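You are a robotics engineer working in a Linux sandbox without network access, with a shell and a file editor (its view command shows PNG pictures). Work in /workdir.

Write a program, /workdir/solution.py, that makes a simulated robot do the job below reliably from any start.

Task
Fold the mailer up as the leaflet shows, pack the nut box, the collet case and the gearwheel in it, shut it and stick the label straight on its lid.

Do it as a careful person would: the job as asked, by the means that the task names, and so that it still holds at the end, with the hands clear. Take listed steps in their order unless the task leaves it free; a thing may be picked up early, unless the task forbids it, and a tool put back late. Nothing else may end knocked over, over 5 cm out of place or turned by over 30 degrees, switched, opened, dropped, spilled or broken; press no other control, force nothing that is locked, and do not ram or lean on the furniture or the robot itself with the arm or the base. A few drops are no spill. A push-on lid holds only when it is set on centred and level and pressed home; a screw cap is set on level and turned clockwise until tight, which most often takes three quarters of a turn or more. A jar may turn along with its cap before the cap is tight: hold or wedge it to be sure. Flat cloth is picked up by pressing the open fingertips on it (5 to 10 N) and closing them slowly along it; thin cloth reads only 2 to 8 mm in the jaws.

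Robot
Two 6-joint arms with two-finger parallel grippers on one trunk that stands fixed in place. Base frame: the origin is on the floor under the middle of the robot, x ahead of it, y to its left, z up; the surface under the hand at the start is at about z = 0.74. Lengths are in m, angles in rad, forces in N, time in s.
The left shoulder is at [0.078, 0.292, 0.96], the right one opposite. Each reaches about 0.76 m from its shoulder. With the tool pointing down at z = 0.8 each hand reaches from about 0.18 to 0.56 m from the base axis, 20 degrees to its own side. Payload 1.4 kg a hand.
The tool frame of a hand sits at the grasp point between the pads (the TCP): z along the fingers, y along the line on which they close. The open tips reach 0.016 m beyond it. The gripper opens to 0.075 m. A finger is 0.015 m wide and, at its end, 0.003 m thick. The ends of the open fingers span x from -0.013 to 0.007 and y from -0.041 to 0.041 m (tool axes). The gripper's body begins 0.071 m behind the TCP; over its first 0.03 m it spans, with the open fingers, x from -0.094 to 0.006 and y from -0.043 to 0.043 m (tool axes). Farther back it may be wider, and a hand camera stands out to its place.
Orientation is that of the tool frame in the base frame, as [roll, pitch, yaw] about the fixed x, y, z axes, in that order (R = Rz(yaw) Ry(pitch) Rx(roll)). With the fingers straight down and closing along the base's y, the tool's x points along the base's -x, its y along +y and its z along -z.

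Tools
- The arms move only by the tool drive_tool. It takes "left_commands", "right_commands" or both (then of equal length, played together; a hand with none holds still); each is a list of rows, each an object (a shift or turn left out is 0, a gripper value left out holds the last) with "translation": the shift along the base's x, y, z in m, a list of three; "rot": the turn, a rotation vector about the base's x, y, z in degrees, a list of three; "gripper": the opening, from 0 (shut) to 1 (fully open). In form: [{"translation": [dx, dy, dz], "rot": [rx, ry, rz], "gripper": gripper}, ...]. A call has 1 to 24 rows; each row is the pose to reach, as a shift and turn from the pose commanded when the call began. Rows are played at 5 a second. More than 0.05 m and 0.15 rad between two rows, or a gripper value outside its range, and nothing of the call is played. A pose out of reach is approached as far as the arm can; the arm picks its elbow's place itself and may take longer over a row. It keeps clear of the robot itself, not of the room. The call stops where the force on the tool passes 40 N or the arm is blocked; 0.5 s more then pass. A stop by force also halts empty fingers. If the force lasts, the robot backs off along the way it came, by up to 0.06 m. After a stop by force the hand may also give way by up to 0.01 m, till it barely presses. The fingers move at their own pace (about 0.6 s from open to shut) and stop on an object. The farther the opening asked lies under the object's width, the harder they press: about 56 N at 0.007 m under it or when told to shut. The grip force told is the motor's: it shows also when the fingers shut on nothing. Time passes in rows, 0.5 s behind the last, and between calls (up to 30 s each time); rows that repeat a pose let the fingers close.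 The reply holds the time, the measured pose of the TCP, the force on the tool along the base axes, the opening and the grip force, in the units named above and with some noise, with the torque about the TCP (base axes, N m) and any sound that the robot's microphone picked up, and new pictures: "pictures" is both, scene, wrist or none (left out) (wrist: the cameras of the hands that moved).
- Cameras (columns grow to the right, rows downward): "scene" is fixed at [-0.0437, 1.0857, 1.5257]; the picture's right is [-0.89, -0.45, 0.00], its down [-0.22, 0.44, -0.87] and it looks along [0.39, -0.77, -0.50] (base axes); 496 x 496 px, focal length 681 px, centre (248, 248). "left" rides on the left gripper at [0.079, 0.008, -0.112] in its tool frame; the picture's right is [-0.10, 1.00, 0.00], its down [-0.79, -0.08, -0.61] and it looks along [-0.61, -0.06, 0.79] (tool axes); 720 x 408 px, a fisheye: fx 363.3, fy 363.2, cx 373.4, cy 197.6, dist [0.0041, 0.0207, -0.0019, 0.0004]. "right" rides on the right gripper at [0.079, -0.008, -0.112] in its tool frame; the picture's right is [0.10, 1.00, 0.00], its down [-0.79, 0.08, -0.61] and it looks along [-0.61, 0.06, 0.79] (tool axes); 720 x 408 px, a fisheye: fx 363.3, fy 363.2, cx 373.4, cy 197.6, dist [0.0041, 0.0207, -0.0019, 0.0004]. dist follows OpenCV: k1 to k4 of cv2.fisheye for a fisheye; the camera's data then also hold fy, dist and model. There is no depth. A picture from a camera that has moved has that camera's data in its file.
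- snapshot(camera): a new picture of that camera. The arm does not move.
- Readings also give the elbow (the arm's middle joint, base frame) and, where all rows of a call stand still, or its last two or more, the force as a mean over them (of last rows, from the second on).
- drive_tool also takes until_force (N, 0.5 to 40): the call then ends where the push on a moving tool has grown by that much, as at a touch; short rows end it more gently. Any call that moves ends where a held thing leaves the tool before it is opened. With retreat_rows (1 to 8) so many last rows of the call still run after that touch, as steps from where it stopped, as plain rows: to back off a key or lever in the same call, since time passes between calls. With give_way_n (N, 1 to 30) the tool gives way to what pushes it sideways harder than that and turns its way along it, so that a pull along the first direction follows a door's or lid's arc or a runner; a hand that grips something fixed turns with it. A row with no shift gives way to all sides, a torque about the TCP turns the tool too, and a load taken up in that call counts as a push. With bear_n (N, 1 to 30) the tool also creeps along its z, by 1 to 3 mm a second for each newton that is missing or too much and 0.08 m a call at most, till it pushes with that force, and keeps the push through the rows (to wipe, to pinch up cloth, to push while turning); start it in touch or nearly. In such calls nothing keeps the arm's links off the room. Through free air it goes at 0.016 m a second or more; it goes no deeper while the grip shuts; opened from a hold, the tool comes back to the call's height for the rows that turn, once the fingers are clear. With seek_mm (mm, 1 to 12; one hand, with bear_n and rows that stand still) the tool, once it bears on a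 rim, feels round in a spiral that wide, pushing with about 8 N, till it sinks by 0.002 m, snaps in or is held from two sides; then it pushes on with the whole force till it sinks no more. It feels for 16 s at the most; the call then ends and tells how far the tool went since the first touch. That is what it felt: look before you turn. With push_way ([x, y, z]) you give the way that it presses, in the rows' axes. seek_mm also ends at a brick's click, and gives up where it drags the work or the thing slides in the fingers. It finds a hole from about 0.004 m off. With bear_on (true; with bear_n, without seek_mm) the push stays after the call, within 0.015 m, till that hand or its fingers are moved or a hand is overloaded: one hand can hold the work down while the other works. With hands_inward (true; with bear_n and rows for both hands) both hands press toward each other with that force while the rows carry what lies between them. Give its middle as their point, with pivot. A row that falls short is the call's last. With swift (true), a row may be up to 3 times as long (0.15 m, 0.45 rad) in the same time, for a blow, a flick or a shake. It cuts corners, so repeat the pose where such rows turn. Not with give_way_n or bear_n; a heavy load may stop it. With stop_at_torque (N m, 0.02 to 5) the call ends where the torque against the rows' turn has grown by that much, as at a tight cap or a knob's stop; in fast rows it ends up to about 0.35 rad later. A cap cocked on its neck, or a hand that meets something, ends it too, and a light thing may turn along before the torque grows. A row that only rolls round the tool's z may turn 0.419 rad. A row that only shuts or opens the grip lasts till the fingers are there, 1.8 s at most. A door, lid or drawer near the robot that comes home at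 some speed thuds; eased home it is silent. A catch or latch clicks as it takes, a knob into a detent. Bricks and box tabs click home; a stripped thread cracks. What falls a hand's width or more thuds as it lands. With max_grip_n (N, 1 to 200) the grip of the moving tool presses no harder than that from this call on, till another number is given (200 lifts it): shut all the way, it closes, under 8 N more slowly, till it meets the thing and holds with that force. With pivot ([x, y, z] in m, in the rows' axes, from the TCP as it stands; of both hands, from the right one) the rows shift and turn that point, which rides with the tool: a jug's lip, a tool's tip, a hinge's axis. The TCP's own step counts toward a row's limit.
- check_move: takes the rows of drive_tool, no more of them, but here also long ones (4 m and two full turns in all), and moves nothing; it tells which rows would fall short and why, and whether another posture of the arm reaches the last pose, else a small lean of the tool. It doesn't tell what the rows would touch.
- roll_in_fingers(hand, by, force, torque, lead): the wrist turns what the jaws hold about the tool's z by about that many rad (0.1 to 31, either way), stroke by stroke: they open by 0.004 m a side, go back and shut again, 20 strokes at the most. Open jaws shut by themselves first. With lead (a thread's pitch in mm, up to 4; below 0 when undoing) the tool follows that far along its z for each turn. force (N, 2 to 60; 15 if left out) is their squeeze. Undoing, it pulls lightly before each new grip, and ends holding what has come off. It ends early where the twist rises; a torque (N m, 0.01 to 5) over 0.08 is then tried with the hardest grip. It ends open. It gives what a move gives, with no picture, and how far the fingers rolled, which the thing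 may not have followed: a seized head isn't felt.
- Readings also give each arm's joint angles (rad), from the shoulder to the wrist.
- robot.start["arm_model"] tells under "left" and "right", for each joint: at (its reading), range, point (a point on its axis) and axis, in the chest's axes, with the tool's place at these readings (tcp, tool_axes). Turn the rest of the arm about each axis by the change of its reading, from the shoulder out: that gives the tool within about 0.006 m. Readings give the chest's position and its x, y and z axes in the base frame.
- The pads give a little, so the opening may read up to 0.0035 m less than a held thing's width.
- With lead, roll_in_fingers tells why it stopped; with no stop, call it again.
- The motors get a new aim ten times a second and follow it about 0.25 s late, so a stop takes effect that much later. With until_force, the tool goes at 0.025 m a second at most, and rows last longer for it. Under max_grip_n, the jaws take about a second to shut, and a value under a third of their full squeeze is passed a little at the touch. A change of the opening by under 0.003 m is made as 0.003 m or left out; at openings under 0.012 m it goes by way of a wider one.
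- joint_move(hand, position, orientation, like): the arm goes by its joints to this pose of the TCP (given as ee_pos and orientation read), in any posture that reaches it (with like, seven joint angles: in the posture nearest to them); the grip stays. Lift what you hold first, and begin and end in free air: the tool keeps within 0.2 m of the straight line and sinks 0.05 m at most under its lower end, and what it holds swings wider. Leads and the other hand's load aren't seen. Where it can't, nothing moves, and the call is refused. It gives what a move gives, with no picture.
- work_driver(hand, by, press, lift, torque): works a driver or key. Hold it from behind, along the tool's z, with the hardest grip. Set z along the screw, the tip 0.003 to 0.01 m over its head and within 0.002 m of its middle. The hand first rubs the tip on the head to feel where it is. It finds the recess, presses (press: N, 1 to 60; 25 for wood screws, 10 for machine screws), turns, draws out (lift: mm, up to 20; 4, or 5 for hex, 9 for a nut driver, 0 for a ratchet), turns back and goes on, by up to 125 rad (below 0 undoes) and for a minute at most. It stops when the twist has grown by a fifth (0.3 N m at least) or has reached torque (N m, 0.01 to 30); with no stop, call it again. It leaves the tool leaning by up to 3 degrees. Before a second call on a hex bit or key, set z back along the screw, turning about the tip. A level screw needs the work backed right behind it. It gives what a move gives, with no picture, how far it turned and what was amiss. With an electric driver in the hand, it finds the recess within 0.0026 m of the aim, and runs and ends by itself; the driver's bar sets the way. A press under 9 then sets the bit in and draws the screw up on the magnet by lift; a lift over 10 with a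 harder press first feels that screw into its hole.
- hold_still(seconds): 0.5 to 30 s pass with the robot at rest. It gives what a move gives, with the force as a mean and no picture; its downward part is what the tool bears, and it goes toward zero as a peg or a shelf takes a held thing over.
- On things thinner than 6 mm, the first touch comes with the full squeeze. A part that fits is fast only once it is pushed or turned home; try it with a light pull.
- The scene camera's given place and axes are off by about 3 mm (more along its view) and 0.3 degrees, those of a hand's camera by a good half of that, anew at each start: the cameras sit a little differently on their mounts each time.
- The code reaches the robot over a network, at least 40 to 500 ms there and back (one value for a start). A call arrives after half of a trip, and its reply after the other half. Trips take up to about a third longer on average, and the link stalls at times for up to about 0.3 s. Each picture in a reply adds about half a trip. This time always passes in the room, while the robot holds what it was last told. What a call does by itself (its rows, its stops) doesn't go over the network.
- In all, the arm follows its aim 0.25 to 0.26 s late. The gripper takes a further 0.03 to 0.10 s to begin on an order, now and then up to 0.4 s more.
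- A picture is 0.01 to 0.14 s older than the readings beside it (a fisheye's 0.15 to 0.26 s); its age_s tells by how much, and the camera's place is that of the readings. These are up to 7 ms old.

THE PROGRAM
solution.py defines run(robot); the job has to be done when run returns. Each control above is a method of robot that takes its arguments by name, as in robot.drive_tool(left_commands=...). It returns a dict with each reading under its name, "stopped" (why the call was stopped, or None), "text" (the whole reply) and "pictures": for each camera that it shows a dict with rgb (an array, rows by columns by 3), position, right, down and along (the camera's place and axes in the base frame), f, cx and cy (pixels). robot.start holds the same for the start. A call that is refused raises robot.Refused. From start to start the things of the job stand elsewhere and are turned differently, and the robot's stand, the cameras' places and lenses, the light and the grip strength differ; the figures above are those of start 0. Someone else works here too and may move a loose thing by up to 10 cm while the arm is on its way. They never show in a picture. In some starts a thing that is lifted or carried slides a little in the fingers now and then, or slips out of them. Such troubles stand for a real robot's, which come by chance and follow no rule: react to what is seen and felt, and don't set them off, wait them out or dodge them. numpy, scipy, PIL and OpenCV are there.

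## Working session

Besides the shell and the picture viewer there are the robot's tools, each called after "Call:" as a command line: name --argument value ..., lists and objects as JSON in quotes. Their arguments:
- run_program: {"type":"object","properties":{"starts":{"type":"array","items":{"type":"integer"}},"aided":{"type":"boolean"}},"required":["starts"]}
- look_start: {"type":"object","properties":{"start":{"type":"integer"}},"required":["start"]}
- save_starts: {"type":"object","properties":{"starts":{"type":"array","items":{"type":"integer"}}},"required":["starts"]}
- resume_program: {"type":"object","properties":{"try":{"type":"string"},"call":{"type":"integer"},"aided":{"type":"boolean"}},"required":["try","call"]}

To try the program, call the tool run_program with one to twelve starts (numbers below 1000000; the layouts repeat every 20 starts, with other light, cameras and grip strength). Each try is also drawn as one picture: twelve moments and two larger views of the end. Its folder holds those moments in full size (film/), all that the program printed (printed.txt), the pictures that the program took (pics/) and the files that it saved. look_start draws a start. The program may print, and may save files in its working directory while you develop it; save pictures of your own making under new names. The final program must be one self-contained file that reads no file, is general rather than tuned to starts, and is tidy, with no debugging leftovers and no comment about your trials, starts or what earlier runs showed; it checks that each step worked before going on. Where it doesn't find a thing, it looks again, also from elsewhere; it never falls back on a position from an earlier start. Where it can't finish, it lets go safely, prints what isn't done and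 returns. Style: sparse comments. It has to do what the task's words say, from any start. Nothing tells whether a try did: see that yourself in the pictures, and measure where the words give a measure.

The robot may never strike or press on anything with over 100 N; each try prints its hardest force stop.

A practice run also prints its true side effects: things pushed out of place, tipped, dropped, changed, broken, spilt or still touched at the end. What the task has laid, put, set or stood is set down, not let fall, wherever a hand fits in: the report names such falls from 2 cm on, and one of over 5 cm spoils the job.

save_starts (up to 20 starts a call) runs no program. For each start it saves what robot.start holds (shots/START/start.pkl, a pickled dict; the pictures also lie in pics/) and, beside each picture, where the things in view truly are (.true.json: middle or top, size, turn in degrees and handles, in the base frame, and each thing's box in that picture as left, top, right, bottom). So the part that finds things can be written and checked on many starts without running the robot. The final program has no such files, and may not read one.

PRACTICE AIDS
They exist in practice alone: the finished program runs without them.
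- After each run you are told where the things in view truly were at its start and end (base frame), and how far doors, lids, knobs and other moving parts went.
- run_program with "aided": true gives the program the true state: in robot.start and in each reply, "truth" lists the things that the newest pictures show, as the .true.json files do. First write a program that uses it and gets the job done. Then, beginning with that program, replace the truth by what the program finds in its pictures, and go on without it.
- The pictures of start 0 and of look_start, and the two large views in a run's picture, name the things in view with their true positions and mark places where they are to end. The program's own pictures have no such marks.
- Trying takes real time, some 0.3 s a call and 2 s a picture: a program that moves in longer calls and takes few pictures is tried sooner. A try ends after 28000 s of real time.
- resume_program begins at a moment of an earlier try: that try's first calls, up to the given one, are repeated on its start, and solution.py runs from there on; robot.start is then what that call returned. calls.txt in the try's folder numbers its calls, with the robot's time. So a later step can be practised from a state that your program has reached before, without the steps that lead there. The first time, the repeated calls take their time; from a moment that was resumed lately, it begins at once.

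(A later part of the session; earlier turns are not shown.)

```bash
cd /workdir/sol; sed -n 421,840p p4.py
```

```text
                [edge.force(a / 2, np.interp(a, [10, 40], [5, 2]), 0.7) for a in angles], hold=1)
        openings = [54, 41, 28, 17, 6]
        self.go(arm, [edge.at(55, 35, opening, 20, up=1) for opening in openings], [ZERO], openings)
        self.pinch(arm, 7)
        self.press(self.left, -3, 45, -90, 35, 18)
        self.expect(back=(38, 16), lid=(0, 4), right_back_ear=(0, 4), left_back_ear=(0, 4))

        def G(wall, wing, skew):
            along = np.array([-sin(skew), cos(skew), 0])
            T = unfold(pose(), {'back': wall, 'right wing': wing})['right wing']
            return self.place(arm, apply(T, [177, -116, 1.5]), T[:3, :3] @ np.c_[np.cross(UP, along), UP, along], [-3, 0, 8])

        angles = [2, 5, 8, 12, 16, 20, *range(25, 66, 5), *range(68, 89, 4)]
        self.go(arm, [G(a, np.interp(a, [0, 55, 88], [55, 42, 8]), np.interp(a, [0, 88], [-14, 44])) for a in angles],
                [(1 + a / 100) * np.array([-sin(a), 0, cos(a)]) for a in angles], hold=1)
        self.go(arm, G(88, -3, 44), hold=2, max_grip_n=20)
        self.body.wait(5)
        self.go(arm, [G(80, -3, 44), G(72, 0, 44), G(66, 3, 42)], [ZERO], hold=1)
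        self.go(arm, opening=60, hold=2)
        self.go(arm, back(arm.goal, 50))

    def push_back(self):
        """Hook the flap's edge, draw the lid over and stroke down it to the back wall."""
        arm = self.right
        self.press(self.left, 0, 188, -90, 38, 20)
        x, _, z = apply(unfold(pose(), self.folds)['flap'], [273.5, 0, 1.5]) - [51.5, 0, 1.5]
        start, reach = math.degrees(math.atan2(z, x)), math.hypot(x, z)
        self.expect(back=(80, 16), lid=(4, 6), flap=(2, 5), right_back_ear=(0, 5), left_back_ear=(0, 5))
        way = lambda a: np.array([cos(a), 0, sin(a)])

        def G(radius, angle, yaw=0, pitch=0, depth=0):
            return self.place(arm, [51.5, 5, 1.5] + radius * way(angle), pitched(yaw, pitch), [4, 0, 16 - depth])

        self.travel(arm, G(reach + 23, start + 5, 20, 30), hold=0, max_grip_n=20)
        self.go(arm, G(reach + 18, start, 20, np.interp(start, [40, 75], [34, 22]), 28), hold=1)
        angles = np.linspace(start, 100, 9)
        self.go(arm, [G(reach - (a - start) / 20, a, 20 - (a - start) / 4, np.interp(a, [40, 75, 100], [32, 20, 4]), 28)
                      for a in angles], [0.9 * way(a + 90) - np.interp(a, [50, 80], [1, 0]) * way(a) for a in angles], hold=1)
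        stroke = (192, 110), (150, 108), (105, 112), (97, 125), (75, 122), (57, 120)
        self.go(arm, [G(*station) for station in stroke], [1.8 * way(210)], step=12, hold=1)
        self.overfold(arm, lambda a: (G(55, a), way(a + 90)), [125, 130, 136, 142])
        self.go(arm, [G(58, 115), G(65, 95), G(90, 80), G(130, 70, 0, 5), G(190, 66, 0, 15), G(250, 68, 10, 25)],
                [ZERO], step=20)

    # Ears and sides

    def hold_for(self, arm):
        """The other hand holds the mailer down while this one works on its side."""
        self.bring_to(arm.name)
        if arm is self.right:
            return self.press(self.left, -8, 55, -90, 38, 20)
        G = lambda z: self.place(self.right, [-24, -80, z], pitched(0, 41), RAIL)
        if not self.holds_at(self.right, G(68)):
            self.release()
            self.travel(self.right, back(G(110), 40), 30, hold=0, max_grip_n=22)
            self.go(self.right, [G(100), G(74)], hold=1, step=15)
            self.go(self.right, G(69), -4 * UP, step=1)
            self.pinch(self.right, 22)
            self.right.torque = self.frame[:3, :3] @ [-700, 0, 0]
            self.go(self.right, G(68), (2, 0, -20), hold=5)
            self.take_hold(self.right, (-10, -80))

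    def fold_ear(self, arm, wall):
        self.hold_for(arm)
        ear, end = f'{arm.name} {wall} ear', 1 if wall == 'back' else -1
        start, standing = self.folds[ear], self.folds[wall]
        self.eye.expect(ear, 80, 28)
        self.eye.expect(wall, standing, 1 if self.latched else 9)

        def path(angle, gap=0):
            if wall == 'front':
                R = leaning(arm.side, np.interp(angle, [0, 60], [115, 92]), 87, 45)
            else:
                R = leaning(arm.side, *(np.interp(angle, [-8, 20, 50, 90, 120, 143], values) for values in (
                    [45, 28, 2, -35, -42, -60], [90, 80, 70, 55, 56, 50], [38, 50, 52, 52, 53, 48])))
            # The finger's friction draws the back wall upright as long as it slides downward.
            x = 51.5 + np.interp(angle, [45, 140], [33, 21] if wall == 'back' else [13, 17])
            folds = {ear: angle, wall: np.interp(angle, [0, 35], [standing, 90])}
            return self.touch(arm, ear, end * x, arm.side * (119, 112, 107)[self.attempt % 3], R, folds, gap)

        G = path(start, 10)[0]
        self.travel(arm, back(G, 40, 15), hold=0, max_grip_n=20)
        self.go(arm, G, hold=1, step=15)
        angles = [start] + [a for a in (10, 20, 30, 45, 60, 75, 90, 105, 120, 130, 143) if a > start + 3]
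        self.go(arm, [path(a)[0] for a in angles], [path(a)[1] * (0.7 + a / 150) for a in angles], step=8, hold=1)
        self.body.wait(7)
        self.go(arm, [path(a)[0] for a in (120, 100, 80, 68)] + [path(64, 4)[0]], [ZERO], step=20)
        self.go(arm, back(arm.goal, 50, 30))
        self.look(arm, ear, wall)

    def stand_wall(self, arm, wall):
        """Nudge a wall upright; the friction in its crease keeps it there."""
        end, start = 1 if wall == 'back' else -1, self.folds[wall]
        R = leaning(arm.side, 5, 90, 30) if wall == 'back' else leaning(arm.side, 100, 87, 40)
        spot = (arm.name + ' wing', 148, arm.side * 88) if wall == 'back' else (wall, -83.5, arm.side * 70)
        G = lambda angle, gap=0: self.touch(arm, *spot, R, {wall: angle}, gap)[0]
        beside = self.shifted(G(start, 12), 0, arm.side * 50, 10)
        self.travel(arm, beside, hold=0)
        self.go(arm, G(start, 12), hold=1)
        self.go(arm, [G(start), G(94)], (-1.5 * end, 0, 0), hold=3, step=6)
        self.go(arm, [G(start, 12), beside], [ZERO])
        self.eye.expect(wall, 82, 8)

    def fold_side(self, arm):
        """One action toward a latched side: crease the inner wall, then the outer one, then roll it over."""
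        self.hold_for(arm)
        name, s = arm.name, arm.side
        outer, inner = self.folds[name + ' outer'], self.folds[name + ' inner'] + self.folds[name + ' top']
        slanting = [wall for wall in ('back', 'front') if self.folds[wall] < (80 if inner < 8 or outer >= 36 else 68)]
        if slanting and self.nudges < 2 + (outer >= 36) + self.failures:
            self.nudges += 1
            for wall in slanting:
                self.stand_wall(arm, wall)
        elif inner < 8:
            self.eye.expect(name + ' inner', 20, 12)
            self.pry(arm, (-33, s * 153.5), s * 90, 64.6, 50, 8)
        elif inner < 84 and outer < 8:
            self.eye.expect(name + ' inner', 88, 28)
            self.eye.expect(name + ' top', 5, 2)
            self.swing(arm, (-25, s * 155.1), 63, inner + 1, 170, lambda a: np.interp(a, [90, 150], [25, 10]), 1.2, 18, 6)
        elif outer < 8:
            self.eye.expect(name + ' outer', 20, 12)
            self.swing(arm, (-28, s * 83.2), 72.5, 1, 52, lambda a: 18, 2.5, 22, 2)
        elif outer < 36:
            self.eye.expect(name + ' outer', 50, 14)
            self.swing(arm, (-28, s * 83.2), 72.5, outer + 1, 92, lambda a: 25, 2.5, 24, 6)
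        else:
            self.eye.expect(name + ' outer', 55, 14)
            self.eye.expect(name + ' inner', 92, 10)
            self.eye.expect(name + ' top', 15, 12)
            self.roll_over(arm, outer, min(inner, 102))
            self.latch(arm)
        self.look(arm, name + ' outer', name + ' inner')

    def roll_over(self, arm, outer, rolled):
        """Straddle the side with the open fingers, stand it up and roll the inner wall down."""
        name, s = arm.name, arm.side
        least = 5 if self.latched else 0  # leans the wrist away from the one that holds the other side

        def station(outer, rolled, roll=None, opening=None):
            T = unfold(pose(), side_folds(name, outer, rolled))
            inside, outside = apply(T[name + ' inner'], [8, s * 197, 0]), apply(T[name + ' outer'], [8, s * 131, 0])
            _, y, z = inside - [*outside[:2], min(outside[2], inside[2])]
            roll, opening = roll or max(math.degrees(math.atan2(z, abs(y))), least), opening or math.hypot(y, z)
            return self.place(arm, inside + 3 * abs(cos(outer + rolled)) * UP, rx(-s * roll) @ pitched(0, 33),
                              [-3, -s * opening / 2, 16]), opening

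        G = station(outer, rolled, 37, 72)[0]
        self.travel(arm, back(G, 45, 20), 72, hold=0, max_grip_n=14)
        self.go(arm, back(G, 12), hold=1)
        for stations, force in (([(outer, rolled, 37, 72), (outer + 5, rolled + 2)], (0, 0, -0.5)),
                                ([(70, rolled), (90, rolled)], (0, -s * 1.2, -0.5)),
                                ([(90, 130)], (0, -s * 0.7, -1)), ([(90, 150)], (0, 0, -0.5))):
            poses, openings = zip(*(station(*values) for values in stations))
            self.go(arm, [arm.goal, *poses], force, [arm.opening, *openings], hold=2, step=5, turn=5)
            if np.linalg.norm(self.lag(arm)) > 18 or arm.opening > openings[-1] + 9:
                raise Trouble('the inner wall does not go down')

    def latch(self, arm):
        """Press the ridge with the gripper's rail, the wall just enclosed by the fingers, till its tab clicks home."""
        s, clicks = arm.side, self.body.clicks
        G = lambda z, y=82, pitch=42: self.place(arm, [-24, s * y, z], pitched(0, pitch), RAIL)
        self.go(arm, self.place(arm, [4, s * 76, 40], pitched(0, 38), [4, 0, 16]), ZERO, 30, hold=1)
        self.go(arm, G(79, 80), hold=1, step=6)
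        self.go(arm, G(71), -4 * UP, 21, step=1, hold=1)
        if arm.opening > 30:
            raise Trouble('the wall is not between the fingers')
        for opening in (9.9, 9 if self.failures % 2 == 0 else 11):
            self.go(arm, G(70), (2, 0, -13), 18, hold=4, max_grip_n=200)
            self.go(arm, opening=opening, hold=5)
            for force in (22, 25, 28, 31):
                if self.body.clicks == clicks and arm.load < 31:
                    self.go(arm, G(70), (force / 5, 0, -force), hold=4)
                    self.go(arm, [G(70, pitch=46), G(70)], hold=2, turn=0.7)  # rocking frees the pads' friction
            if self.body.clicks > clicks:
                self.latched += [f'{arm.name} {part}' for part in ('outer', 'top', 'inner')]
                for hinge in ('front', 'back', arm.name + ' front ear', arm.name + ' back ear'):
                    self.eye.expect(hinge, 89, 1.5)
                self.go(arm, opening=15, hold=5)
                break
        self.go(arm, G(76), ZERO, hold=3)
        self.go(arm, opening=30, hold=3, max_grip_n=20)
        self.go(arm, [G(100), back(G(110), 40)])
        if self.body.clicks == clicks:
            raise Trouble('the tab does not click home')

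    # Packing, shutting and labelling

    def pack(self, name):
        """Put the item in, or make sure that it is in. One that was let go in the box may be hidden there."""
        self.release()
        self.bring_to('lid')
        self.stand_by(self.right)
        inside = (self.last_put == name or self.failures) and self.is_seen_inside(name)
        T = None if inside else self.find_item(name)
        if inside or (self.last_put == name if T is None else self.is_inside(T[:3, 3])):
            self.packed.append(name)
            self.loose.pop(name, None)
        elif T is None:
            raise Trouble(f'the {name} is not to be seen')
        elif (grasp := next(self.grasps(name, T, [35]), None)) is None:
            self.park(name)
        else:
            self.pick(name, *grasp)
            self.put_in(name)

    def put_in(self, name):
        arm, (y, floor) = self.left, BERTHS[name]
        G = lambda x, z: self.tip_at(arm, x, y, z, 0, 35, y / 5)
        self.travel(arm, self.tip_at(arm, -25, 150, 125, 0, 35), None, hold=0, step=25)
        self.go(arm, [G(-10, 110), G(2, 85)], step=25)
        self.check_grip(name)
        self.go(arm, [G(8, 60), G(8, floor + 14), G(8, floor + 4)], hold=2, step=12)
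        self.check_grip(name)
        if self.lag(arm)[2] < -26:
            raise Trouble(f'the {name} does not go down')
        held = arm.opening
        self.go(arm, opening=held + 13, hold=3)
        if arm.opening < held + 4:
            raise Trouble('the fingers have no room to open')
        self.taken_at, self.last_put = None, name
        self.go(arm, [G(8, 60), G(2, 85), G(-10, 110)], step=25)
        self.look(arm)

    def is_seen_inside(self, name):
        views = self.views_of(self.left, apply(self.frame, [-25, 0, 10]), 260, SIDE_TURNS)
        return self.first_find(views, name, TABLE + CARD + BERTHS[name][1], self.is_inside) is not None

    def is_inside(self, point):
        return (np.abs(apply(inv(self.frame), point)[:2]) < (45, 70)).all()

    def fold_flap(self):
        """Crease the flap only so far that it still springs against the front wall: that keeps the lid shut."""
        self.bring_to('lid')
        arm, clamp = self.right, self.tip_at(self.left, 50, 61, 112, -90, 64)
        self.release()
        self.travel(self.left, back(clamp, 85), 50, hold=0, max_grip_n=24)
        self.go(self.left, clamp, hold=2, step=15)
        self.pinch(self.left, 24)
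        self.go(self.left, clamp, -8 * UP, hold=3)
        self.take_hold(self.left, (50, 61))

        def path(angle, gap=0):
            yaw = np.interp(angle, [0, 90], [5, 25])
            R = leaning(arm.side, yaw, yaw, np.interp(angle, [0, 60, 110, 150], [30, 26, 36, 52]))
            return self.touch(arm, 'flap', np.interp(angle, [0, 40, 90], [257.5, 263.5, 265.5]), 0, R,
                              {'flap': angle, 'lid': 1}, gap)

        start = self.folds['flap']
        self.expect(flap=(66, 20), lid=(2, 5), left_wing=(0, 5))
        self.fold_in(arm, path, start, 121, 1.8, 4, (0, 0, 40), (-80, -30, 0), braced=True)
        self.release()
        self.look(arm, 'flap', 'lid', first=1)

    def fold_wing(self, arm):
        wing, s = arm.name + ' wing', arm.side
        self.release()
        self.stand_by(arm)
        self.hold_front(arm.other, self.spot('lid'))
        self.look(arm, 'lid', wing)

        def path(angle, gap=0):
            toward = np.interp(angle, [0, 60, 100, 145], [88, 82, 65, 45])
            R = leaning(s, toward - np.interp(angle, [0, 80], [30, 75]), toward, np.interp(angle, [0, 70, 130], [48, 60, 66]))
            folds = {wing: angle, 'lid': np.interp(angle, [0, 20, 90, 130], [self.folds['lid'], 4, 3, -2])}
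            return self.touch(arm, wing, np.interp(angle, [0, 60], [158.5, 147.5]), s * 109.5, R, folds, gap)

        start = self.folds[wing]
        self.eye.expect(wing, 92, 30)
        self.expect(lid=(1, 4))
        self.fold_in(arm, path, start, 155, 2.2, 6, (0, s * 60, 30), (-30, s * 60, 30))
        self.look(arm, wing)

    def shut_lid(self):
        self.release()
        if self.folds['lid'] < 20:
            self.bring_to('lid')
        self.stand_by(self.right)
        tucked = self.folds['lid'] > 64 and self.folds['flap'] > 85
        if tucked:
            self.travel(self.left, self.tip_at(self.left, -30, 0, 125, -28, 30), max_grip_n=20)
        else:
            self.tuck(self.left, self.right)
        self.expect(lid=(82, 20), flap=(90, 12))
        self.press_lid(self.left, -35, 0, 10, 6, -28)
        self.look(self.right, 'lid', first=1)
        self.shut = self.folds['lid'] > 76

    def tuck(self, arm, guide):
        """One hand draws the lid down by its ridge while the other guides the flap behind the front wall."""
        start, flap = self.folds['lid'], min(self.folds['flap'], 95)

        def ridge(lid, up=0):
            yaw = np.interp(lid, [10, 40], [35, 56])
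            point = apply(unfold(pose(), {'back': 89, 'lid': lid})['lid'], [217, 18, 0]) + up * UP
            return self.place(arm, point, leaning(1, yaw, yaw, np.interp(lid, [0, 30, 50, 70], [66, 64, 62, 60])), [4, 0, -6])

        def nose(lid, angle, gap=0):
            R = leaning(-1, 62, 62, np.interp(lid + angle, [125, 165], [54, 60]))
            return self.touch(guide, 'flap', np.interp(lid, [50, 64], [261.5, 249.5]), -24, R, {'lid': lid, 'flap': angle}, gap)

        self.expect(lid=(50, 25), flap=(80, 15))
        self.travel(arm, ridge(start, 35), hold=0, max_grip_n=20)
        self.go(arm, ridge(start, 15), hold=1)
        angles = [start] + [a for a in (3, 6, 10, 15, 20, 25, 30, 35, 40, 46) if a > start]
        self.go(arm, [ridge(a) for a in angles], [(3.1 - a / 55) * np.array([-sin(18), 0, -cos(18)]) for a in angles],
                step=4, hold=1)
        self.folds['lid'] = 46
        G = nose(46, flap, 10)[0]
        self.travel(guide, self.shifted(G, -30, -50, 20), hold=0, max_grip_n=20)
        self.go(guide, G, hold=1)
        for stations in ([(46, a) for a in np.linspace(flap, 119, 6)], [(50, 118), (54, 116), (58, 114), (62, 112), (66, 111)]):
            poses, ways = zip(*(nose(*station) for station in stations))
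            pushes = [(0.7 + (angle - flap) / 27) * way for (_, angle), way in zip(stations, ways)]
            self.body.move({arm: self.plan(arm, [ridge(lid) for lid, _ in stations], [(-1.1, 0, -1.8)]),
                            guide: self.plan(guide, list(poses), pushes)}, step=3, hold=2)
        self.go(guide, self.shifted(guide.goal, -40, -50, 20), [ZERO])
        self.go(arm, [ridge(72), ridge(78)], -3 * UP, step=4, hold=1)
        self.go(arm, ridge(78, 15), [ZERO], hold=1)
        self.go(arm, self.tip_at(arm, -35, 0, 115, -28, 30))

    def press_lid(self, arm, x, y, force, seconds, yaw, stay=False):
        G = lambda z: self.tip_at(arm, x, y, LID_TOP + z, yaw, 30)
        self.go(arm, G(28))
        self.go(arm, G(0), -3 * UP, step=3, hold=1)
        if self.lag(arm)[2] < -9:
            raise Trouble('the lid does not go down')
        self.go(arm, G(0), -force * UP, hold=3)
        self.body.wait(seconds)
        if not stay:
            self.go(arm, G(35), [ZERO])

    def find_label(self, arm, frame, height, name='label', turns=VIEW_TURNS):
        """The label's pose at this height over a frame, with its length pointing away from the robot."""
        point = apply(frame, height * UP)
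        found = self.first_find(self.views_of(arm, point, 230, turns), name, point[2], lambda p: math.dist(p, point) < 120)
        return None if found is None else pose(found[:3, 3], rz((heading(found) + 90) % 180 - 90))

    def stick_label(self):
        self.release()
        if self.label == 'on the dispenser':
            self.peel_label(self.right)
        if self.label == 'in the hand':
            self.lay_label(self.right, self.left)
        self.smooth_label(self.left)

    def peel_label(self, arm):
        """Pinch the corner that stands out over the dispenser and draw the label off."""
        self.stand_by(arm.other)
        label = self.find_label(arm, self.bench, LABEL_HEIGHT)
        if label is None:
            raise Trouble('the label is not to be seen')
        R = rz(65) @ ry(-72) @ rz(-90) @ DOWN
        grip = pose(LABEL_GRIP - R @ TIP, R)
        arm.contact = TIP
        self.travel(arm, back(label @ grip, 45), 30, max_grip_n=20)
        self.go(arm, label @ grip, hold=2, step=10)
        self.go(arm, opening=0, hold=5)
        self.label = 'in the hand'
        self.go(arm, [label @ pose(shift) @ grip for shift in ((-5, 0, 12), (-12, 0, 30), (-50, 0, 50))], step=4)

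    def lay_label(self, arm, helper):
        """Hold the label over the lid, let the other hand press its free end down, then slip out from under it."""
        self.expect(lid=(90, 1.5))
        self.look(helper, first=1)
        R, mend = rz(64) @ ry(-74) @ rz(-90) @ DOWN, pose()
        G = lambda z, x=0, y=0: mend @ self.place(arm, LABEL_GRIP + [x + 1, y - 1, LID_TOP + z], R)
        self.travel(arm, G(70, 20, -60), None, hold=0, step=20)
        self.go(arm, G(55, 4, 2), hold=2, step=20)
        label = self.find_label(helper, self.frame, LID_TOP + 41, 'drooping label', SIDE_TURNS)
        if label is None:
            if self.find_label(arm, self.bench, LABEL_HEIGHT) is not None:
                self.label = 'on the dispenser'
            raise Trouble('the label is not in the fingers')
        seen = offset(self.frame, label)
        x, y, turn = seen - np.clip(seen, (3, -5, -13), (8, 8, 3))  # how a well-held label looks as it droops and twists
        mend = self.frame @ inv(pose([x, y, 0], rz(turn))) @ inv(self.frame)
        self.go(arm, [G(35, 4, 2), G(20, 1.3, 0.7), G(8), G(4)], hold=1, step=3)
        self.travel(helper, self.tip_at(helper, 25, 10, LID_TOP + 45, -60, 30), hold=0)
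        self.press_lid(helper, 25, 10, 7, 0.5, -60)
        self.press_lid(helper, -5, 12, 7, 0.5, -60, stay=True)
        self.go(arm, opening=12, hold=3)
        self.label = 'on the lid'
        self.go(arm, [G(10), G(10, -5, -40)], step=2)
        self.go(arm, G(60, -10, -80))
        self.go(helper, back(helper.goal, 0, 35), [ZERO])

    def smooth_label(self, arm):
        self.stand_by(arm.other)
        self.travel(arm, self.tip_at(arm, -32, -20, LID_TOP + 45, -45, 30), hold=0)
        for x, y in ((-32, -20), (-34, 14), (0, -15), (30, -18)):
            self.press_lid(arm, x, y, 7, 0.5, -45)
        self.expect(lid=(88, 6))
        self.look(arm, 'lid')
        label = self.find_label(arm, self.frame, LID_TOP)
        if label is None or gap(label, self.frame)[1] > 15:
            raise Trouble('the label does not lie straight on the lid')
        self.label, self.shut = 'stuck', False

    def finish(self):
        self.back_off()
        for arm in self.arms:
            self.stand_by(arm)


def run(robot):
    job = Job(robot)
    try:
        for what, done, action, most in job.steps():
            if not job.achieve(done, action, most):
                print(f'Not done: {what}, and all that follows.')
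                break
        else:
            print('The mailer is folded, packed, shut and labelled.')
        job.finish()
    except Trouble as trouble:
        print('Stopped:', trouble)
```

```bash
cd /workdir/sol; export OMP_NUM_THREADS=1 OPENBLAS_NUM_THREADS=1; python3 rp.py 125_62 a 13 18 | fold -w 240; echo; python3 rp.py 125_70 a 7 10 | fold -w 240; cat rp.py | head -60
```

```text
== 125_start62 NOT DONE sticking the label on t2586
13@657 flap74^125 | 14@685 Lw49^88 | 15@719 Rw89^152 | 16@750 lid64^86 Lw-10 Li85 Lt94 flap60 | 16@777 lid40^73 Lw-5 flap83 | 16@802 lid38^74 | 17@812 lid51 flap73 !!the label is not in the fingers @stick_label:1951.lay_label:1981 n836 | 17
@844  !!the label is not in the fingers @stick_label:1951.lay_label:1981 n866 | 17@873 lid53^62 !!the label is not in the fingers @stick_label:1951.lay_label:1981 n894 | 17@901 flap59^73 !!the label does not lie straight on the lid @stick_l
abel:1952.smooth_label:2004 n957 | 17@969 flap74 !!the label does not lie straight on the lid @stick_label:1952.smooth_label:2004 n993

== 125_start70 NOT DONE folding the left side t1924
7@379 Rt90 Lbe85^144 Rw3 | 8@415 Lfe85^144 | 9@426 Li29 Lt15 | 9@443 Rw9 Li12 Lt3 !!stopped in row 10 (left ..; the commanded pose is now the me @fold_side:1727.swing:1168 n448 | 9@463 Rw4 | 9@488  | 9@529  | 9@546  | 9@563  | 9@580  | 9@59
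7  | 9@614  | 9@631  | 9@648  | 9@665  | 9@682  | 9@699  | 9@716  | 9@733  | 9@750 
# rp.py RUNGLOB [a|s|c N0 N1|f]: actions / sees / calls / finds
import sys,pickle,glob,os
exec(open('/workdir/sol/p1.py').read()); np.set_printoptions(suppress=True,precision=1,linewidth=200)
def sh(h): return h.replace('left ','L').replace('right ','R').replace('front ear','fe').replace('back ear','be').replace('outer','o').replace('inner','i').replace('wing','w').replace('top','t')
def logs(pat):
    for f in sorted(glob.glob(f'/workdir/runs/{pat.replace("_","_start") if "start" not in pat else pat}{"" if "_" in pat else "_*"}/log.pkl'),key=lambda f:(f.split('/')[-2].split('_')[0],int(f.split('start')[-1].split('/')[0].split('_')[0])%20)): yield f.split('/')[-2],pickle.load(open(f,'rb'))
def short(t):
    a,b=t.rsplit(' @',1); b=b.split(' '); return a[:24]+('..'+a[-34:] if len(a)>60 else a[24:])+' @'+'.'.join(b[0].split('.')[-2:])+' '+b[-1]
def v(x): return '('+','.join('%.0f'%a for a in x)+')'
def seeline(e):
    d='' if e['TF'] is None else v([*(e['frame']-e['TF'])[:2,3],heading(e['frame'])-heading(e['TF'])])
    return f"n{e['n']}{e['arm'][0]}{'' if e['ok'] else ' FAIL'} {e['fit']:.2f} {d} "+' '.join(f"{sh(h)} {e['folds'][h]:.0f}/{t:.0f}" for h,t in e['tf'].items() if abs(e['folds'][h]-t)>5)
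def changes(L):
    cur={}; out=[]
    for i,a in enumerate(L['acts']):
        n1=L['acts'][i+1]['n'] if i+1<len(L['acts']) else 1e9; old=dict(cur); peak={}
        for c in L['calls']:
            if a['n']<c['n']<=n1 and c['truth']:
                for t in c['truth']:
                    k=NAMES.get(t['name'][7:])
                    if k and 'now' in t: cur[k]=t['now']; peak[k]=max(peak.get(k,-9),t['now'])
        out.append((a,n1,' '.join(f"{sh(k)}{x:.0f}"+(f"^{peak[k]:.0f}" if peak.get(k,-99)>x+8 else '') for k,x in cur.items() if abs(x-old.get(k,0))>4 or peak.get(k,-99)>max(x,old.get(k,0))+8)))
    return out
NAMES={'front wall':'front','back wall':'back','lid':'lid','tuck flap':'flap'}
for _w in('left','right'): NAMES.update({f'{_w} {a}':f'{_w} {b}' for a,b in(('front ear',)*2,('back ear',)*2,('outer wall','outer'),('wall top','top'),('inner wall','inner'),('lid wing','wing'))})
if __name__=='__main__':
  mode=(sys.argv[2:] or ['a'])[0]; n0,n1=map(int,sys.argv[3:5]) if sys.argv[3:] else (0,99999)
  for name,L in logs(sys.argv[1]):
    print('==',name,L.get('end','')[-300:],'t%.0f'%L['calls'][-1]['t'])
    if mode=='a':
        print(' | '.join(f"{a['step']}@{a['n']} {ch}"+(" !!"+short(a["trouble"]) if a['trouble'] else '') for a,_,ch in changes(L) if n0<=a['step']<=n1))
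    if mode in'sS':
        o=[seeline(e) for e in L['sees'] if n0<=e['n']<=n1 and (mode=='S' or not e['ok'] or any(abs(e['folds'][h]-t)>7 for h,t in e['tf'].items()))]; print(len(L['sees']),'; '.join(o))
    if mode=='f':
        print('; '.join(f"n{e['n']} {e['name'][:3]} "+('none' if e['T'] is None else 'untrue'+v(e['T'][:2,3]) if e['true'] is None else v([*(e['T']-e['true'])[:2,3],(heading(e['T'])-heading(e['true'])+90)%180-90][:2 if e['name'][0]=='g' else 3])) for e in L['finds'] if n0<=e['n']<=n1 and (e['T'] is not None or e['true'] is not None)))
    if mode=='c':
        for c in L['calls']:
            if n0<=c['n']<=n1:
                o=f"{c['n']} {c['t']:.0f} {'.'.join(c['where'][-2:])} {c['tool'][:4] if c['tool']!='drive_tool' else ''}"; R=c['frame'][:3,:3]
                for h in c['moved']:
                    a=c['arms'][h]; g=apply(a['goal'],a['contact']); o+=f" {h}{v(apply(inv(c['frame']),g))} lag{v((g-apply(a['pose'],a['contact']))@R)} z{apply(a['pose'],a['contact'])[2]-740:.1f} f{v(a['force']@R)} o{a['opening']:.0f}"
                tf={NAMES[t['name'][7:]]:t['now'] for t in c['truth'] or [] if t['name'][7:] in NAMES and 'now' in t}
                m=[t for t in c['truth'] or [] if t['name']=='mailer']
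                if m: o+=' M'+v([1e3*m[0]['centre'][0]-c['frame'][0,3],1e3*m[0]['centre'][1]-c['frame'][1,3],m[0]['yaw']+90-heading(c['frame']),m[0].get('tilt',0)])
                print(o,' '.join(f'{sh(k)}{x:.0f}' for k,x in tf.items() if abs(x)>3 and abs(x-90)>2.5),c['stopped'] or '',*c['heard'])
```

View /workdir/runs/125_start62/film.png

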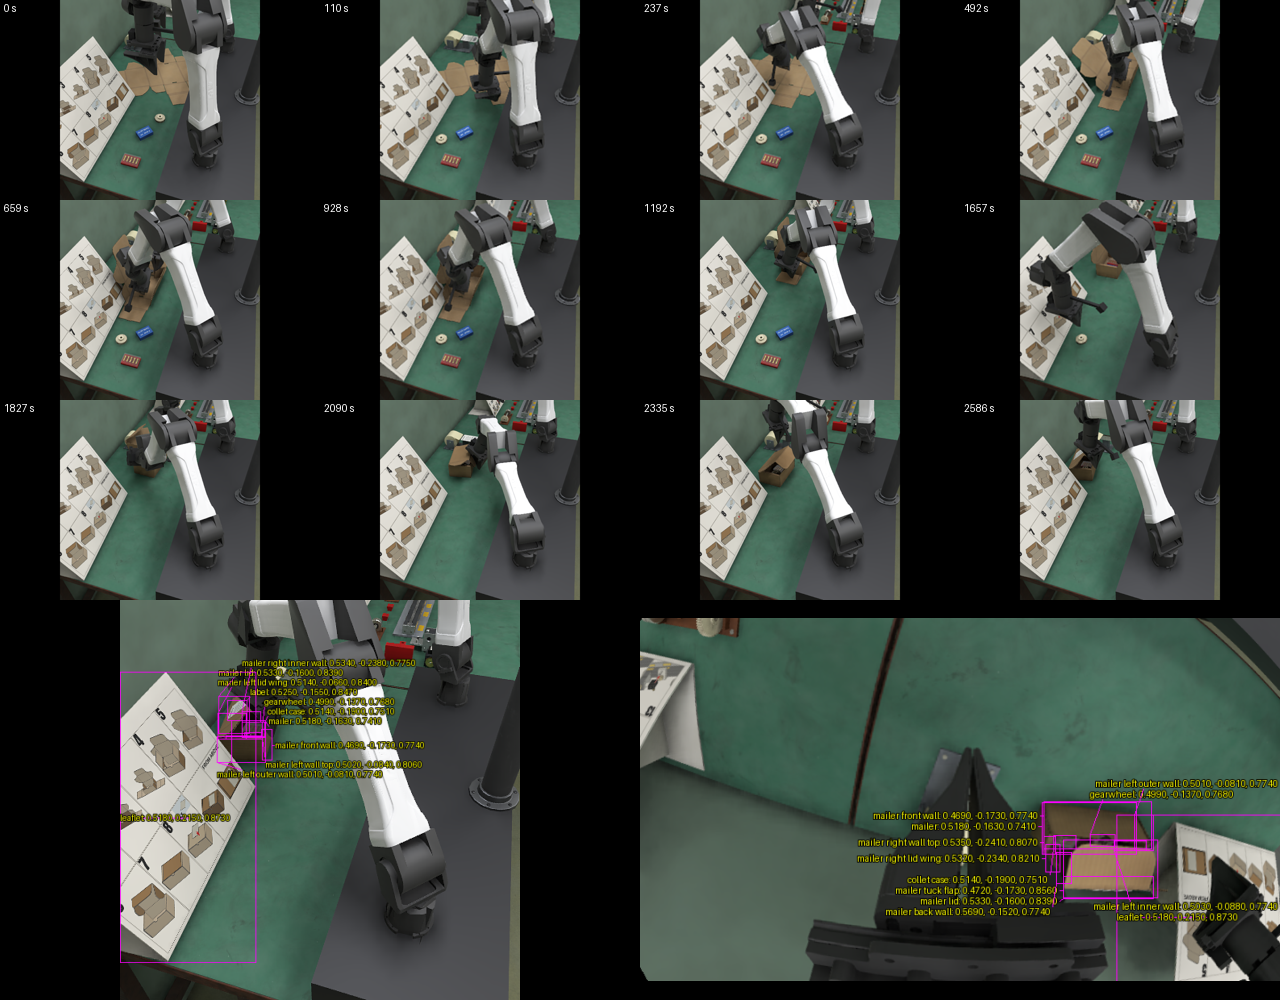

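```bash
cd /workdir/sol; export OMP_NUM_THREADS=1 OPENBLAS_NUM_THREADS=1; python3 rp.py 125_62 S 680 830 | fold -w 240; python3 rp.py 125_62 c 686 719 | cut -c1-200;  python3 rp.py 125_70 c 443 470 | cut -c1-250
```

```text
== 125_start62 NOT DONE sticking the label on t2586
80 n683r 0.87 (-12,-2,-0) flap 66/74; n685r 0.92 (-13,-2,-0) Rfe 82/89; n695l 0.93 (-15,-3,-0) ; n714l 0.88 (-15,-2,-0) Lw 92/49; n717l 0.81 (-15,-2,-0) Lw 110/49; n719l 0.87 (-15,-2,-1) Lw 110/49; n734r 0.88 (-14,-3,-0) Lw 115/49; n750r 0.
90 (-14,-3,-0) Lw 116/49; n777r 0.81 (-15,-1,-0) Lw 116/-10; n802r 0.79 (-15,-2,-0) flap 88/83 lid 75/40 Lw 116/-5; n812r 0.73 (-15,-0,-1) lid 93/38 Lw 116/-5; n823l 0.73 (-16,-6,-0) Lw 116/-5 flap 84/73 lid 91/42
== 125_start62 NOT DONE sticking the label on t2586
686 1779 stand_by:1000.travel:993  l(-85,267,234) lag(-67,85,14) z220.3 f(0,0,0) o0  
687 1782 stand_by:1000.travel:993  l(-85,267,234) lag(-0,1,2) z232.3 f(0,0,0) o0  
688 1788 hold_front:1526.travel:993  r(-55,-60,105) lag(3,39,-52) z157.5 f(0,0,0) o40  
689 1791 hold_front:1526.travel:993  r(-55,-60,105) lag(-1,2,-1) z105.9 f(0,0,0) o40  
690 1793 fold_wing:1866.hold_front:1527  r(-53,-45,57) lag(-0,2,0) z56.2 f(0,0,0) o40  
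691 1796 hold_front:1528.pinch:1099  r(-53,-45,57) lag(2,1,1) z56.0 f(0,0,0) o3  
692 1798 fold_wing:1866.hold_front:1531  r(-53,-45,59) lag(0,2,3) z56.0 f(0,0,0) o3  
693 1799 fold_wing:1866.hold_front:1534  r(-53,-45,57) lag(-1,3,2) z54.3 f(0,0,-8) o3  
694 1804 look:1031.travel:993  l(-50,130,172) lag(1,0,-1) z172.9 f(0,0,0) o0  
695 1804 look:1032.snap:1003 snap M(19,-0,-1,1) Rw9 Lt87 flap73 
696 1810 fold_in:1181.travel:993  l(72,171,138) lag(44,10,-65) z202.5 f(0,0,0) o0  
697 1814 fold_in:1181.travel:993  l(72,171,138) lag(-0,1,-3) z141.1 f(0,0,0) o0  
698 1816 fold_wing:1878.fold_in:1182  l(72,111,108) lag(1,-1,-1) z109.3 f(0,0,0) o0  
699 1817 fold_in:1183.follow:1123  l(46,110,105) lag(8,-1,7) z97.5 f(-2,-1,-0) o0  
700 1819 fold_in:1183.follow:1123  l(28,101,98) lag(-3,-6,9) z89.2 f(-1,-1,-0) o0  
701 1820 fold_in:1183.follow:1123  l(28,101,98) lag(-2,-6,8) z90.2 f(-1,-2,-0) o0  
702 1822 fold_in:1183.follow:1123  l(17,84,96) lag(-3,-9,12) z84.1 f(-0,-3,-0) o0  
703 1823 fold_in:1183.follow:1123  l(17,84,96) lag(1,-6,12) z84.5 f(-1,-4,-0) o0  
704 1824 fold_in:1183.follow:1123  l(18,63,98) lag(3,0,7) z90.7 f(2,-5,-0) o0  
705 1826 fold_in:1183.follow:1123  l(28,47,99) lag(-1,-5,5) z93.8 f(4,-3,-0) o0  
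706 1827 fold_in:1183.follow:1123  l(35,41,99) lag(-6,-6,2) z96.2 f(5,-2,-0) o0  
707 1827 fold_in:1184.wait:327 snap M(23,-3,-5,1) Lt87 lid-15 back84 
708 1833 fold_in:1184.wait:327 hold  
709 1835 fold_wing:1878.fold_in:1186  l(21,97,96) lag(1,-1,4) z92.9 f(0,0,0) o0  
710 1836 fold_wing:1878.fold_in:1187  l(-9,157,126) lag(-1,0,3) z123.8 f(0,0,0) o0  
711 1842 look:1031.travel:993  l(-50,130,172) lag(-58,21,49) z122.6 f(0,0,0) o0  
712 1847 look:1031.travel:993  l(-50,130,172) lag(-21,16,22) z150.0 f(0,0,0) o0  
713 1850 look:1031.travel:993  l(-50,130,172) lag(-0,-0,1) z171.0 f(0,0,0) o0  
714 1850 look:1032.snap:1003 snap M(19,-1,-1,1) Rw9 Lw49 Lt87 
715 1856 look:1031.travel:993  l(-20,170,173) lag(6,4,2) z171.2 f(0,0,0) o0  
716 1857 look:1031.travel:993  l(-20,170,173) lag(1,0,3) z170.2 f(0,0,0) o0  
717 1857 look:1032.snap:1003 snap M(15,2,0,1) Rw9 Lw49 flap73 
718 1861 look:1031.travel:993  l(-90,150,132) lag(-1,0,-0) z132.7 f(0,0,0) o0  
719 1861 look:1032.snap:1003 snap M(15,2,1,1) Rw9 Lt87 Lw49 
== 125_start70 NOT DONE folding the left side t1924
443 1175 look:1032.snap:1003 snap M(13,5,2,0) Rw3 Lfe85 Lbe85 
444 1181 swing:1163.travel:993  l(-25,232,50) lag(6,22,-13) z63.0 f(0,0,0) o0  
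445 1183 swing:1163.travel:993  l(-25,232,50) lag(-0,-0,-1) z51.0 f(0,0,0) o0  
446 1184 fold_side:1727.swing:1164  l(-25,226,20) lag(-1,-2,-1) z21.5 f(0,0,0) o0  
447 1186 fold_side:1727.swing:1166  l(-25,226,15) lag(-1,-2,-5) z20.8 f(0,0,-3) o0  
448 1188 fold_side:1727.swing:1168  l(-25,218,21) lag(0,-3,-2) z22.3 f(0,-4,-2) o0  stopped in row 10 (left hand): the force on the tool passed its limit at 40 N (the readings are from after the stop); the commanded pose is now the measured one
449 1188  snap M(17,7,2,1) Li11 
450 1190 start_afresh:1265.back_off:1078  l(-25,221,22) lag(0,0,0) z22.3 f(0,0,0) o0  
451 1192 start_afresh:1265.back_off:1079  l(-41,239,90) lag(1,1,1) z88.8 f(0,0,0) o0  
452 1194 start_afresh:1265.back_off:1078  r(-27,-79,73) lag(1,-1,0) z72.7 f(0,0,0) o41  
453 1195 start_afresh:1265.back_off:1079  r(-57,-78,136) lag(3,0,5) z131.5 f(0,0,0) o41  
454 1196 travel:989.get_in_step:397 join  
455 1202 stand_by:1000.travel:993  l(-57,265,251) lag(-22,18,69) z182.2 f(0,0,0) o0  
456 1205 stand_by:1000.travel:993  l(-57,265,251) lag(0,-1,2) z249.0 f(0,0,0) o0  
457 1206 travel:989.get_in_step:397 join  
458 1211 look:1031.travel:993  r(-20,-170,173) lag(-15,-31,55) z118.0 f(0,0,0) o0  
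459 1216 look:1031.travel:993  r(-20,-170,173) lag(1,-0,1) z172.4 f(0,0,0) o0  
460 1216 look:1032.snap:1003 snap M(17,6,3,0) Rw9 Li12 
461 1221 stand_by:1000.travel:993  r(-78,-266,234) lag(1,-1,2) z232.3 f(0,0,0) o0  
462 1225 look:1031.travel:993  l(-20,170,173) lag(-2,-1,-1) z174.1 f(0,0,0) o0  
463 1225 look:1032.snap:1003 snap M(12,4,1,0) Li12 Lfe85 Lt3 Lbe85 
464 1232 hold_for:1662.travel:993  r(-50,-80,140) lag(4,88,-123) z263.2 f(0,0,0) o30  
465 1237 hold_for:1662.travel:993  r(-50,-80,140) lag(2,-3,-53) z193.3 f(0,0,0) o30  
466 1239 hold_for:1662.travel:993  r(-50,-80,140) lag(-0,-1,-2) z142.1 f(0,0,0) o30  
467 1241 fold_side:1713.hold_for:1663  r(-24,-80,74) lag(-0,-2,-3) z76.6 f(0,0,0) o30  
468 1243 fold_side:1713.hold_for:1664  r(-24,-80,69) lag(3,-0,-2) z71.4 f(0,0,-4) o30  
469 1246 hold_for:1665.pinch:1099  r(-24,-80,69) lag(2,2,-2) z71.1 f(0,0,-4) o9  
470 1248 fold_side:1713.hold_for:1667  r(-24,-80,68) lag(3,3,-1) z68.5 f(2,0,-20) o9  
```

```bash
cd /workdir/sol; export OMP_NUM_THREADS=1 OPENBLAS_NUM_THREADS=1; python3 rp.py 125_70 c 471 546 | cut -c1-150; python3 rp.py 125_70 S 420 560 | fold -w 240; cat rv.py
```

```text
== 125_start70 NOT DONE folding the left side t1924
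471 1253 swing:1163.travel:993  l(-28,167,36) lag(-3,3,-13) z49.6 f(0,0,0) o0  
472 1254 swing:1163.travel:993  l(-28,167,36) lag(0,2,-1) z37.2 f(0,0,0) o0  
473 1256 fold_side:1730.swing:1164  l(-28,161,6) lag(-1,0,-4) z10.1 f(0,0,0) o0  
474 1257 fold_side:1730.swing:1166  l(-28,161,1) lag(-1,-1,-7) z8.1 f(0,0,-3) o0  
475 1260 fold_side:1730.swing:1168  l(-28,158,8) lag(-7,24,-12) z20.2 f(0,-5,-2) o0  
476 1261 swing:1172.follow:1123  l(-28,147,21) lag(-13,34,-21) z41.2 f(0,-5,2) o0  
477 1263 swing:1172.follow:1123  l(-28,138,44) lag(-4,18,-8) z52.4 f(0,-3,-0) o0  
478 1265 swing:1172.follow:1123  l(-28,121,64) lag(0,3,0) z63.9 f(0,-1,-1) o0  
479 1265 swing:1174.wait:327 snap M(16,3,3,0) Lfe85 Lbe85 Li8 
480 1268 swing:1174.wait:327 hold  
481 1270 fold_side:1730.swing:1176  l(-28,165,80) lag(2,-2,2) z77.7 f(0,0,0) o0  
482 1276 look:1031.travel:993  l(-50,130,172) lag(-6,-1,13) z158.7 f(0,0,0) o0  
483 1277 look:1031.travel:993  l(-50,130,172) lag(-1,0,0) z171.1 f(0,0,0) o0  
484 1277 look:1032.snap:1003 snap M(16,3,3,0) Rw4 Lbe85 Lfe85 
485 1283 look:1031.travel:993  l(-20,170,173) lag(-1,0,1) z171.9 f(0,0,0) o0  
486 1283 look:1032.snap:1003 snap M(13,4,1,0) Rw4 Lbe85 Lfe85 
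487 1286 look:1031.travel:993  l(-90,150,132) lag(-1,-1,-0) z132.4 f(0,0,0) o0  
488 1286 look:1032.snap:1003 snap M(11,4,1,0) Rw4 Lfe85 Lbe85 
489 1288 bring_to:1449.release:1063  r(-31,-77,68) lag(0,3,-4) z72.0 f(0,0,0) o9  
490 1290 bring_to:1449.release:1065  r(-31,-77,68) lag(0,2,-4) z72.1 f(0,0,0) o32  
491 1291 bring_to:1449.release:1066  r(-60,-77,137) lag(-2,-1,-3) z139.7 f(0,0,0) o32  
492 1296 stand_by:1000.travel:993  l(-48,274,234) lag(1,1,-1) z235.2 f(0,0,0) o0  
493 1301 hold_front:1526.travel:993  r(-56,-60,105) lag(0,24,-3) z107.5 f(0,0,0) o40  
494 1307 hold_front:1526.travel:993  r(-56,-60,105) lag(3,3,3) z101.7 f(0,0,0) o40  
495 1308 hold_front:1526.travel:993  r(-56,-60,105) lag(0,-1,1) z104.3 f(0,0,0) o40  
496 1310 bring_to:1455.hold_front:1527  r(-54,-45,57) lag(-1,-1,-2) z58.7 f(0,0,0) o40  
497 1314 hold_front:1528.pinch:1099  r(-54,-45,57) lag(1,-1,-0) z56.8 f(0,0,0) o3  
498 1316 bring_to:1455.hold_front:1531  r(-54,-45,59) lag(2,0,1) z57.7 f(0,0,0) o3  
499 1317 bring_to:1455.hold_front:1534  r(-54,-45,57) lag(2,1,-1) z57.3 f(0,0,-1) o3  
500 1318 bring_to:1456.release:1063  r(-54,-45,57) lag(2,0,-1) z57.2 f(0,0,0) o3  
501 1320 bring_to:1456.release:1065  r(-54,-45,57) lag(1,0,-1) z57.2 f(0,0,0) o32  
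502 1321 bring_to:1456.release:1066  r(-55,-78,122) lag(1,0,1) z120.5 f(0,0,0) o32  
503 1327 look:1031.travel:993  r(-50,-130,172) lag(9,-5,18) z153.4 f(0,0,0) o0  
504 1329 look:1031.travel:993  r(-50,-130,172) lag(-1,0,2) z169.7 f(0,0,0) o0  
505 1329 look:1032.snap:1003 snap M(15,1,1,0) Rw9 Lfe85 
506 1335 hold_for:1662.travel:993  r(-50,-80,140) lag(9,-2,-81) z221.0 f(0,0,0) o30  
507 1338 hold_for:1662.travel:993  r(-50,-80,140) lag(0,-0,-1) z141.4 f(0,0,0) o30  
508 1340 fold_side:1713.hold_for:1663  r(-24,-80,74) lag(-1,0,-2) z75.6 f(0,0,0) o30  
509 1341 fold_side:1713.hold_for:1664  r(-24,-80,69) lag(1,0,-2) z71.5 f(0,0,-4) o30  
510 1345 hold_for:1665.pinch:1099  r(-24,-80,69) lag(1,2,-2) z71.5 f(0,0,-4) o9  
511 1347 fold_side:1713.hold_for:1667  r(-24,-80,68) lag(2,3,-1) z68.8 f(2,-0,-20) o9  
512 1352 swing:1163.travel:993  l(-28,167,36) lag(-9,-18,-40) z76.4 f(0,0,0) o0  
513 1355 swing:1163.travel:993  l(-28,167,36) lag(-2,-1,-1) z37.1 f(0,0,0) o0  
514 1356 fold_side:1730.swing:1164  l(-28,161,6) lag(-1,-0,-4) z9.8 f(0,0,0) o0  
515 1358 fold_side:1730.swing:1166  l(-28,161,1) lag(-1,-1,-7) z8.4 f(0,0,-3) o0  
516 1360 fold_side:1730.swing:1168  l(-28,158,8) lag(-3,22,-10) z18.4 f(0,-5,-2) o0  
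517 1362 swing:1172.follow:1123  l(-28,147,21) lag(-11,31,-19) z39.7 f(0,-5,2) o0  
518 1363 swing:1172.follow:1123  l(-28,138,44) lag(-4,17,-7) z51.6 f(0,-3,-0) o0  
519 1365 swing:1172.follow:1123  l(-28,121,64) lag(0,4,1) z63.4 f(0,-1,-1) o0  
520 1365 swing:1174.wait:327 snap M(16,4,2,0) Lfe85 Lbe85 Li8 
521 1368 swing:1174.wait:327 hold  
522 1370 fold_side:1730.swing:1176  l(-28,165,80) lag(0,1,2) z78.1 f(0,0,0) o0  
523 1376 look:1031.travel:993  l(-50,130,172) lag(-6,-2,12) z159.6 f(0,0,0) o0  
524 1377 look:1031.travel:993  l(-50,130,172) lag(0,-1,0) z171.1 f(0,0,0) o0  
525 1377 look:1032.snap:1003 snap M(16,4,2,0) Lbe85 Lfe85 
526 1383 look:1031.travel:993  l(-20,170,173) lag(0,-1,0) z172.6 f(0,0,0) o0  
527 1383 look:1032.snap:1003 snap M(14,4,2,0) Lbe85 Lfe85 
528 1387 look:1031.travel:993  l(-90,150,132) lag(-1,0,1) z131.6 f(0,0,0) o0  
529 1387 look:1032.snap:1003 snap M(14,5,2,0) Lfe85 Lbe85 
530 1393 swing:1163.travel:993  l(-28,167,36) lag(-1,1,-2) z38.1 f(0,0,0) o0  
531 1394 fold_side:1730.swing:1164  l(-28,161,6) lag(-3,0,-4) z10.0 f(0,0,0) o0  
532 1396 fold_side:1730.swing:1166  l(-28,161,1) lag(-2,-0,-7) z8.5 f(0,0,-3) o0  
533 1398 fold_side:1730.swing:1168  l(-28,158,8) lag(-5,22,-11) z18.8 f(0,-5,-2) o0  
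534 1400 swing:1172.follow:1123  l(-28,147,21) lag(-12,32,-20) z40.4 f(0,-5,2) o0  
535 1402 swing:1172.follow:1123  l(-28,138,44) lag(-4,17,-7) z51.1 f(0,-3,-0) o0  
536 1404 swing:1172.follow:1123  l(-28,121,64) lag(1,5,1) z62.6 f(0,-1,-1) o0  
537 1404 swing:1174.wait:327 snap M(14,5,2,0) Lfe85 Lbe85 Li8 
538 1406 swing:1174.wait:327 hold  
539 1409 fold_side:1730.swing:1176  l(-28,165,80) lag(2,1,1) z78.5 f(0,0,0) o0  
540 1414 look:1031.travel:993  l(-50,130,172) lag(-6,-2,14) z157.5 f(0,0,0) o0  
541 1416 look:1031.travel:993  l(-50,130,172) lag(1,-0,2) z169.7 f(0,0,0) o0  
542 1416 look:1032.snap:1003 snap M(14,5,2,0) Lfe85 Lbe85 
543 1421 look:1031.travel:993  l(-20,170,173) lag(1,1,1) z172.0 f(0,0,0) o0  
544 1421 look:1032.snap:1003 snap M(14,5,1,0) Lbe85 Lfe85 
545 1426 look:1031.travel:993  l(-90,150,132) lag(-0,-0,0) z132.0 f(0,0,0) o0  
546 1426 look:1032.snap:1003 snap M(13,5,1,0) Lfe85 Lbe85 
== 125_start70 NOT DONE folding the left side t1924
90 n426l 0.94 (-14,-4,-2) Rw 15/3; n439l 0.94 (-13,-4,-2) Rw 14/3; n441l 0.93 (-13,-5,-2) Rw 14/3; n443l 0.93 (-13,-5,-2) Rw 14/3; n460r 0.84 (-12,-4,-1) Li 106/12; n463l 0.61 (-14,-5,-2) Li 107/12; n484l 0.72 (-13,-4,-1) Rw 10/4; n486l 0.7
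5 (-11,-4,-1) Rw 10/4; n488l 0.64 (-11,-4,-1) Rw 10/4; n505r 0.76 (-13,-5,-1) ; n525l 0.73 (-14,-4,-2) Rw 9/2; n527l 0.75 (-14,-5,-2) Rw 9/2; n529l 0.66 (-14,-5,-2) Rw 9/2; n542l 0.73 (-14,-5,-1) Rw 8/2; n544l 0.76 (-13,-5,-1) Rw 8/2; n546l
 0.65 (-13,-5,-1) Rw 8/2; n559l 0.73 (-14,-5,-1) 
# rv.py RUN:N ... : replays looks and draws them
import sys,json,pickle,glob,time
exec(''.join(open(f'/workdir/sol/p{i}.py').read() for i in(1,2,3,4))); exec(open('/workdir/sol/wrap.py').read().split('_real_call,')[0])
_t=open('/workdir/sol/tv.py').read(); exec(_t[_t.index('def drawview'):_t.index('NAMES=')]); np.set_printoptions(suppress=True,precision=1,linewidth=200)
import rp
CACHE={}
def log(run):
    if run not in CACHE: CACHE.clear(); CACHE[run]=pickle.load(open(f'/workdir/runs/{run}/log.pkl','rb'))
    return CACHE[run]
def num(run,n):
    a=sorted({int(f.split('/')[-1].split('_')[0]) for f in glob.glob(f'/workdir/runs/{run}/pics/*.png')}); b=[c['n'] for c in log(run)['calls'] if c.get('pic',c['truth'] is not None)]
    return a[1:][b.index(n)] if len(a)-1>=len(b) else a[b.index(n)]
def picture(run,n,cam):
    n=num(run,n)
    f=f'/workdir/runs/{run}/pics/{n:03d}_{cam}'; p=json.load(open(f+'.json')); p['rgb']=cv2.imread(f+'.png')[...,::-1].copy(); return p
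def restore(run,state):
    class R: start=log(run)['start']
    j=Job(R); load_job(j,state); return j
def replay(run,e):
    j=restore(run,e['before']); v=View(getattr(j,e['arm']),picture(run,e['n'],e['arm'])); ok=j.see(v,e['flat'])
    return j,v,dict(e,ok=ok,fit=j.eye.fit,frame=j.frame,folds=j.folds)
if __name__=='__main__':
    ims=[]
    for a in sys.argv[1:]:
        run,n=a.split(':'); n=int(n); run=run if 'start' in run else run.replace('_','_start'); e=[e for e in log(run)['sees'] if e['n']==n]
        if e:
            j,v,r=replay(run,e[0]); print(run,rp.seeline(r),' '.join(f'{rp.sh(h)}{x:.0f}' for h,x in e[0]['tf'].items() if abs(x)>3)); ims.append(drawedges(j.eye,v,drawview(j.eye,v,a)))
        else:
            n=min((c['n'] for c in log(run)['calls'] if c['pic']),key=lambda k:abs(k-n)); a+=f'>{n}'
            f=sorted(glob.glob(f'/workdir/runs/{run}/pics/{num(run,n):03d}_*.png'))[0]; im=cv2.imread(f)
            if im.shape[0]==496: im=cv2.resize(im[130:400,60:496] if len(sys.argv)<8 else im[150:360,100:470],(720,408),interpolation=cv2.INTER_CUBIC)
            cv2.putText(im,a,(4,16),0,0.55,(0,255,255),1); ims.append(im)
    if len(ims)>4: ims=[cv2.resize(i,None,fx=.7,fy=.7,interpolation=cv2.INTER_AREA) for i in ims]
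    sheet(ims,2 if len(ims)<5 else 3)
```

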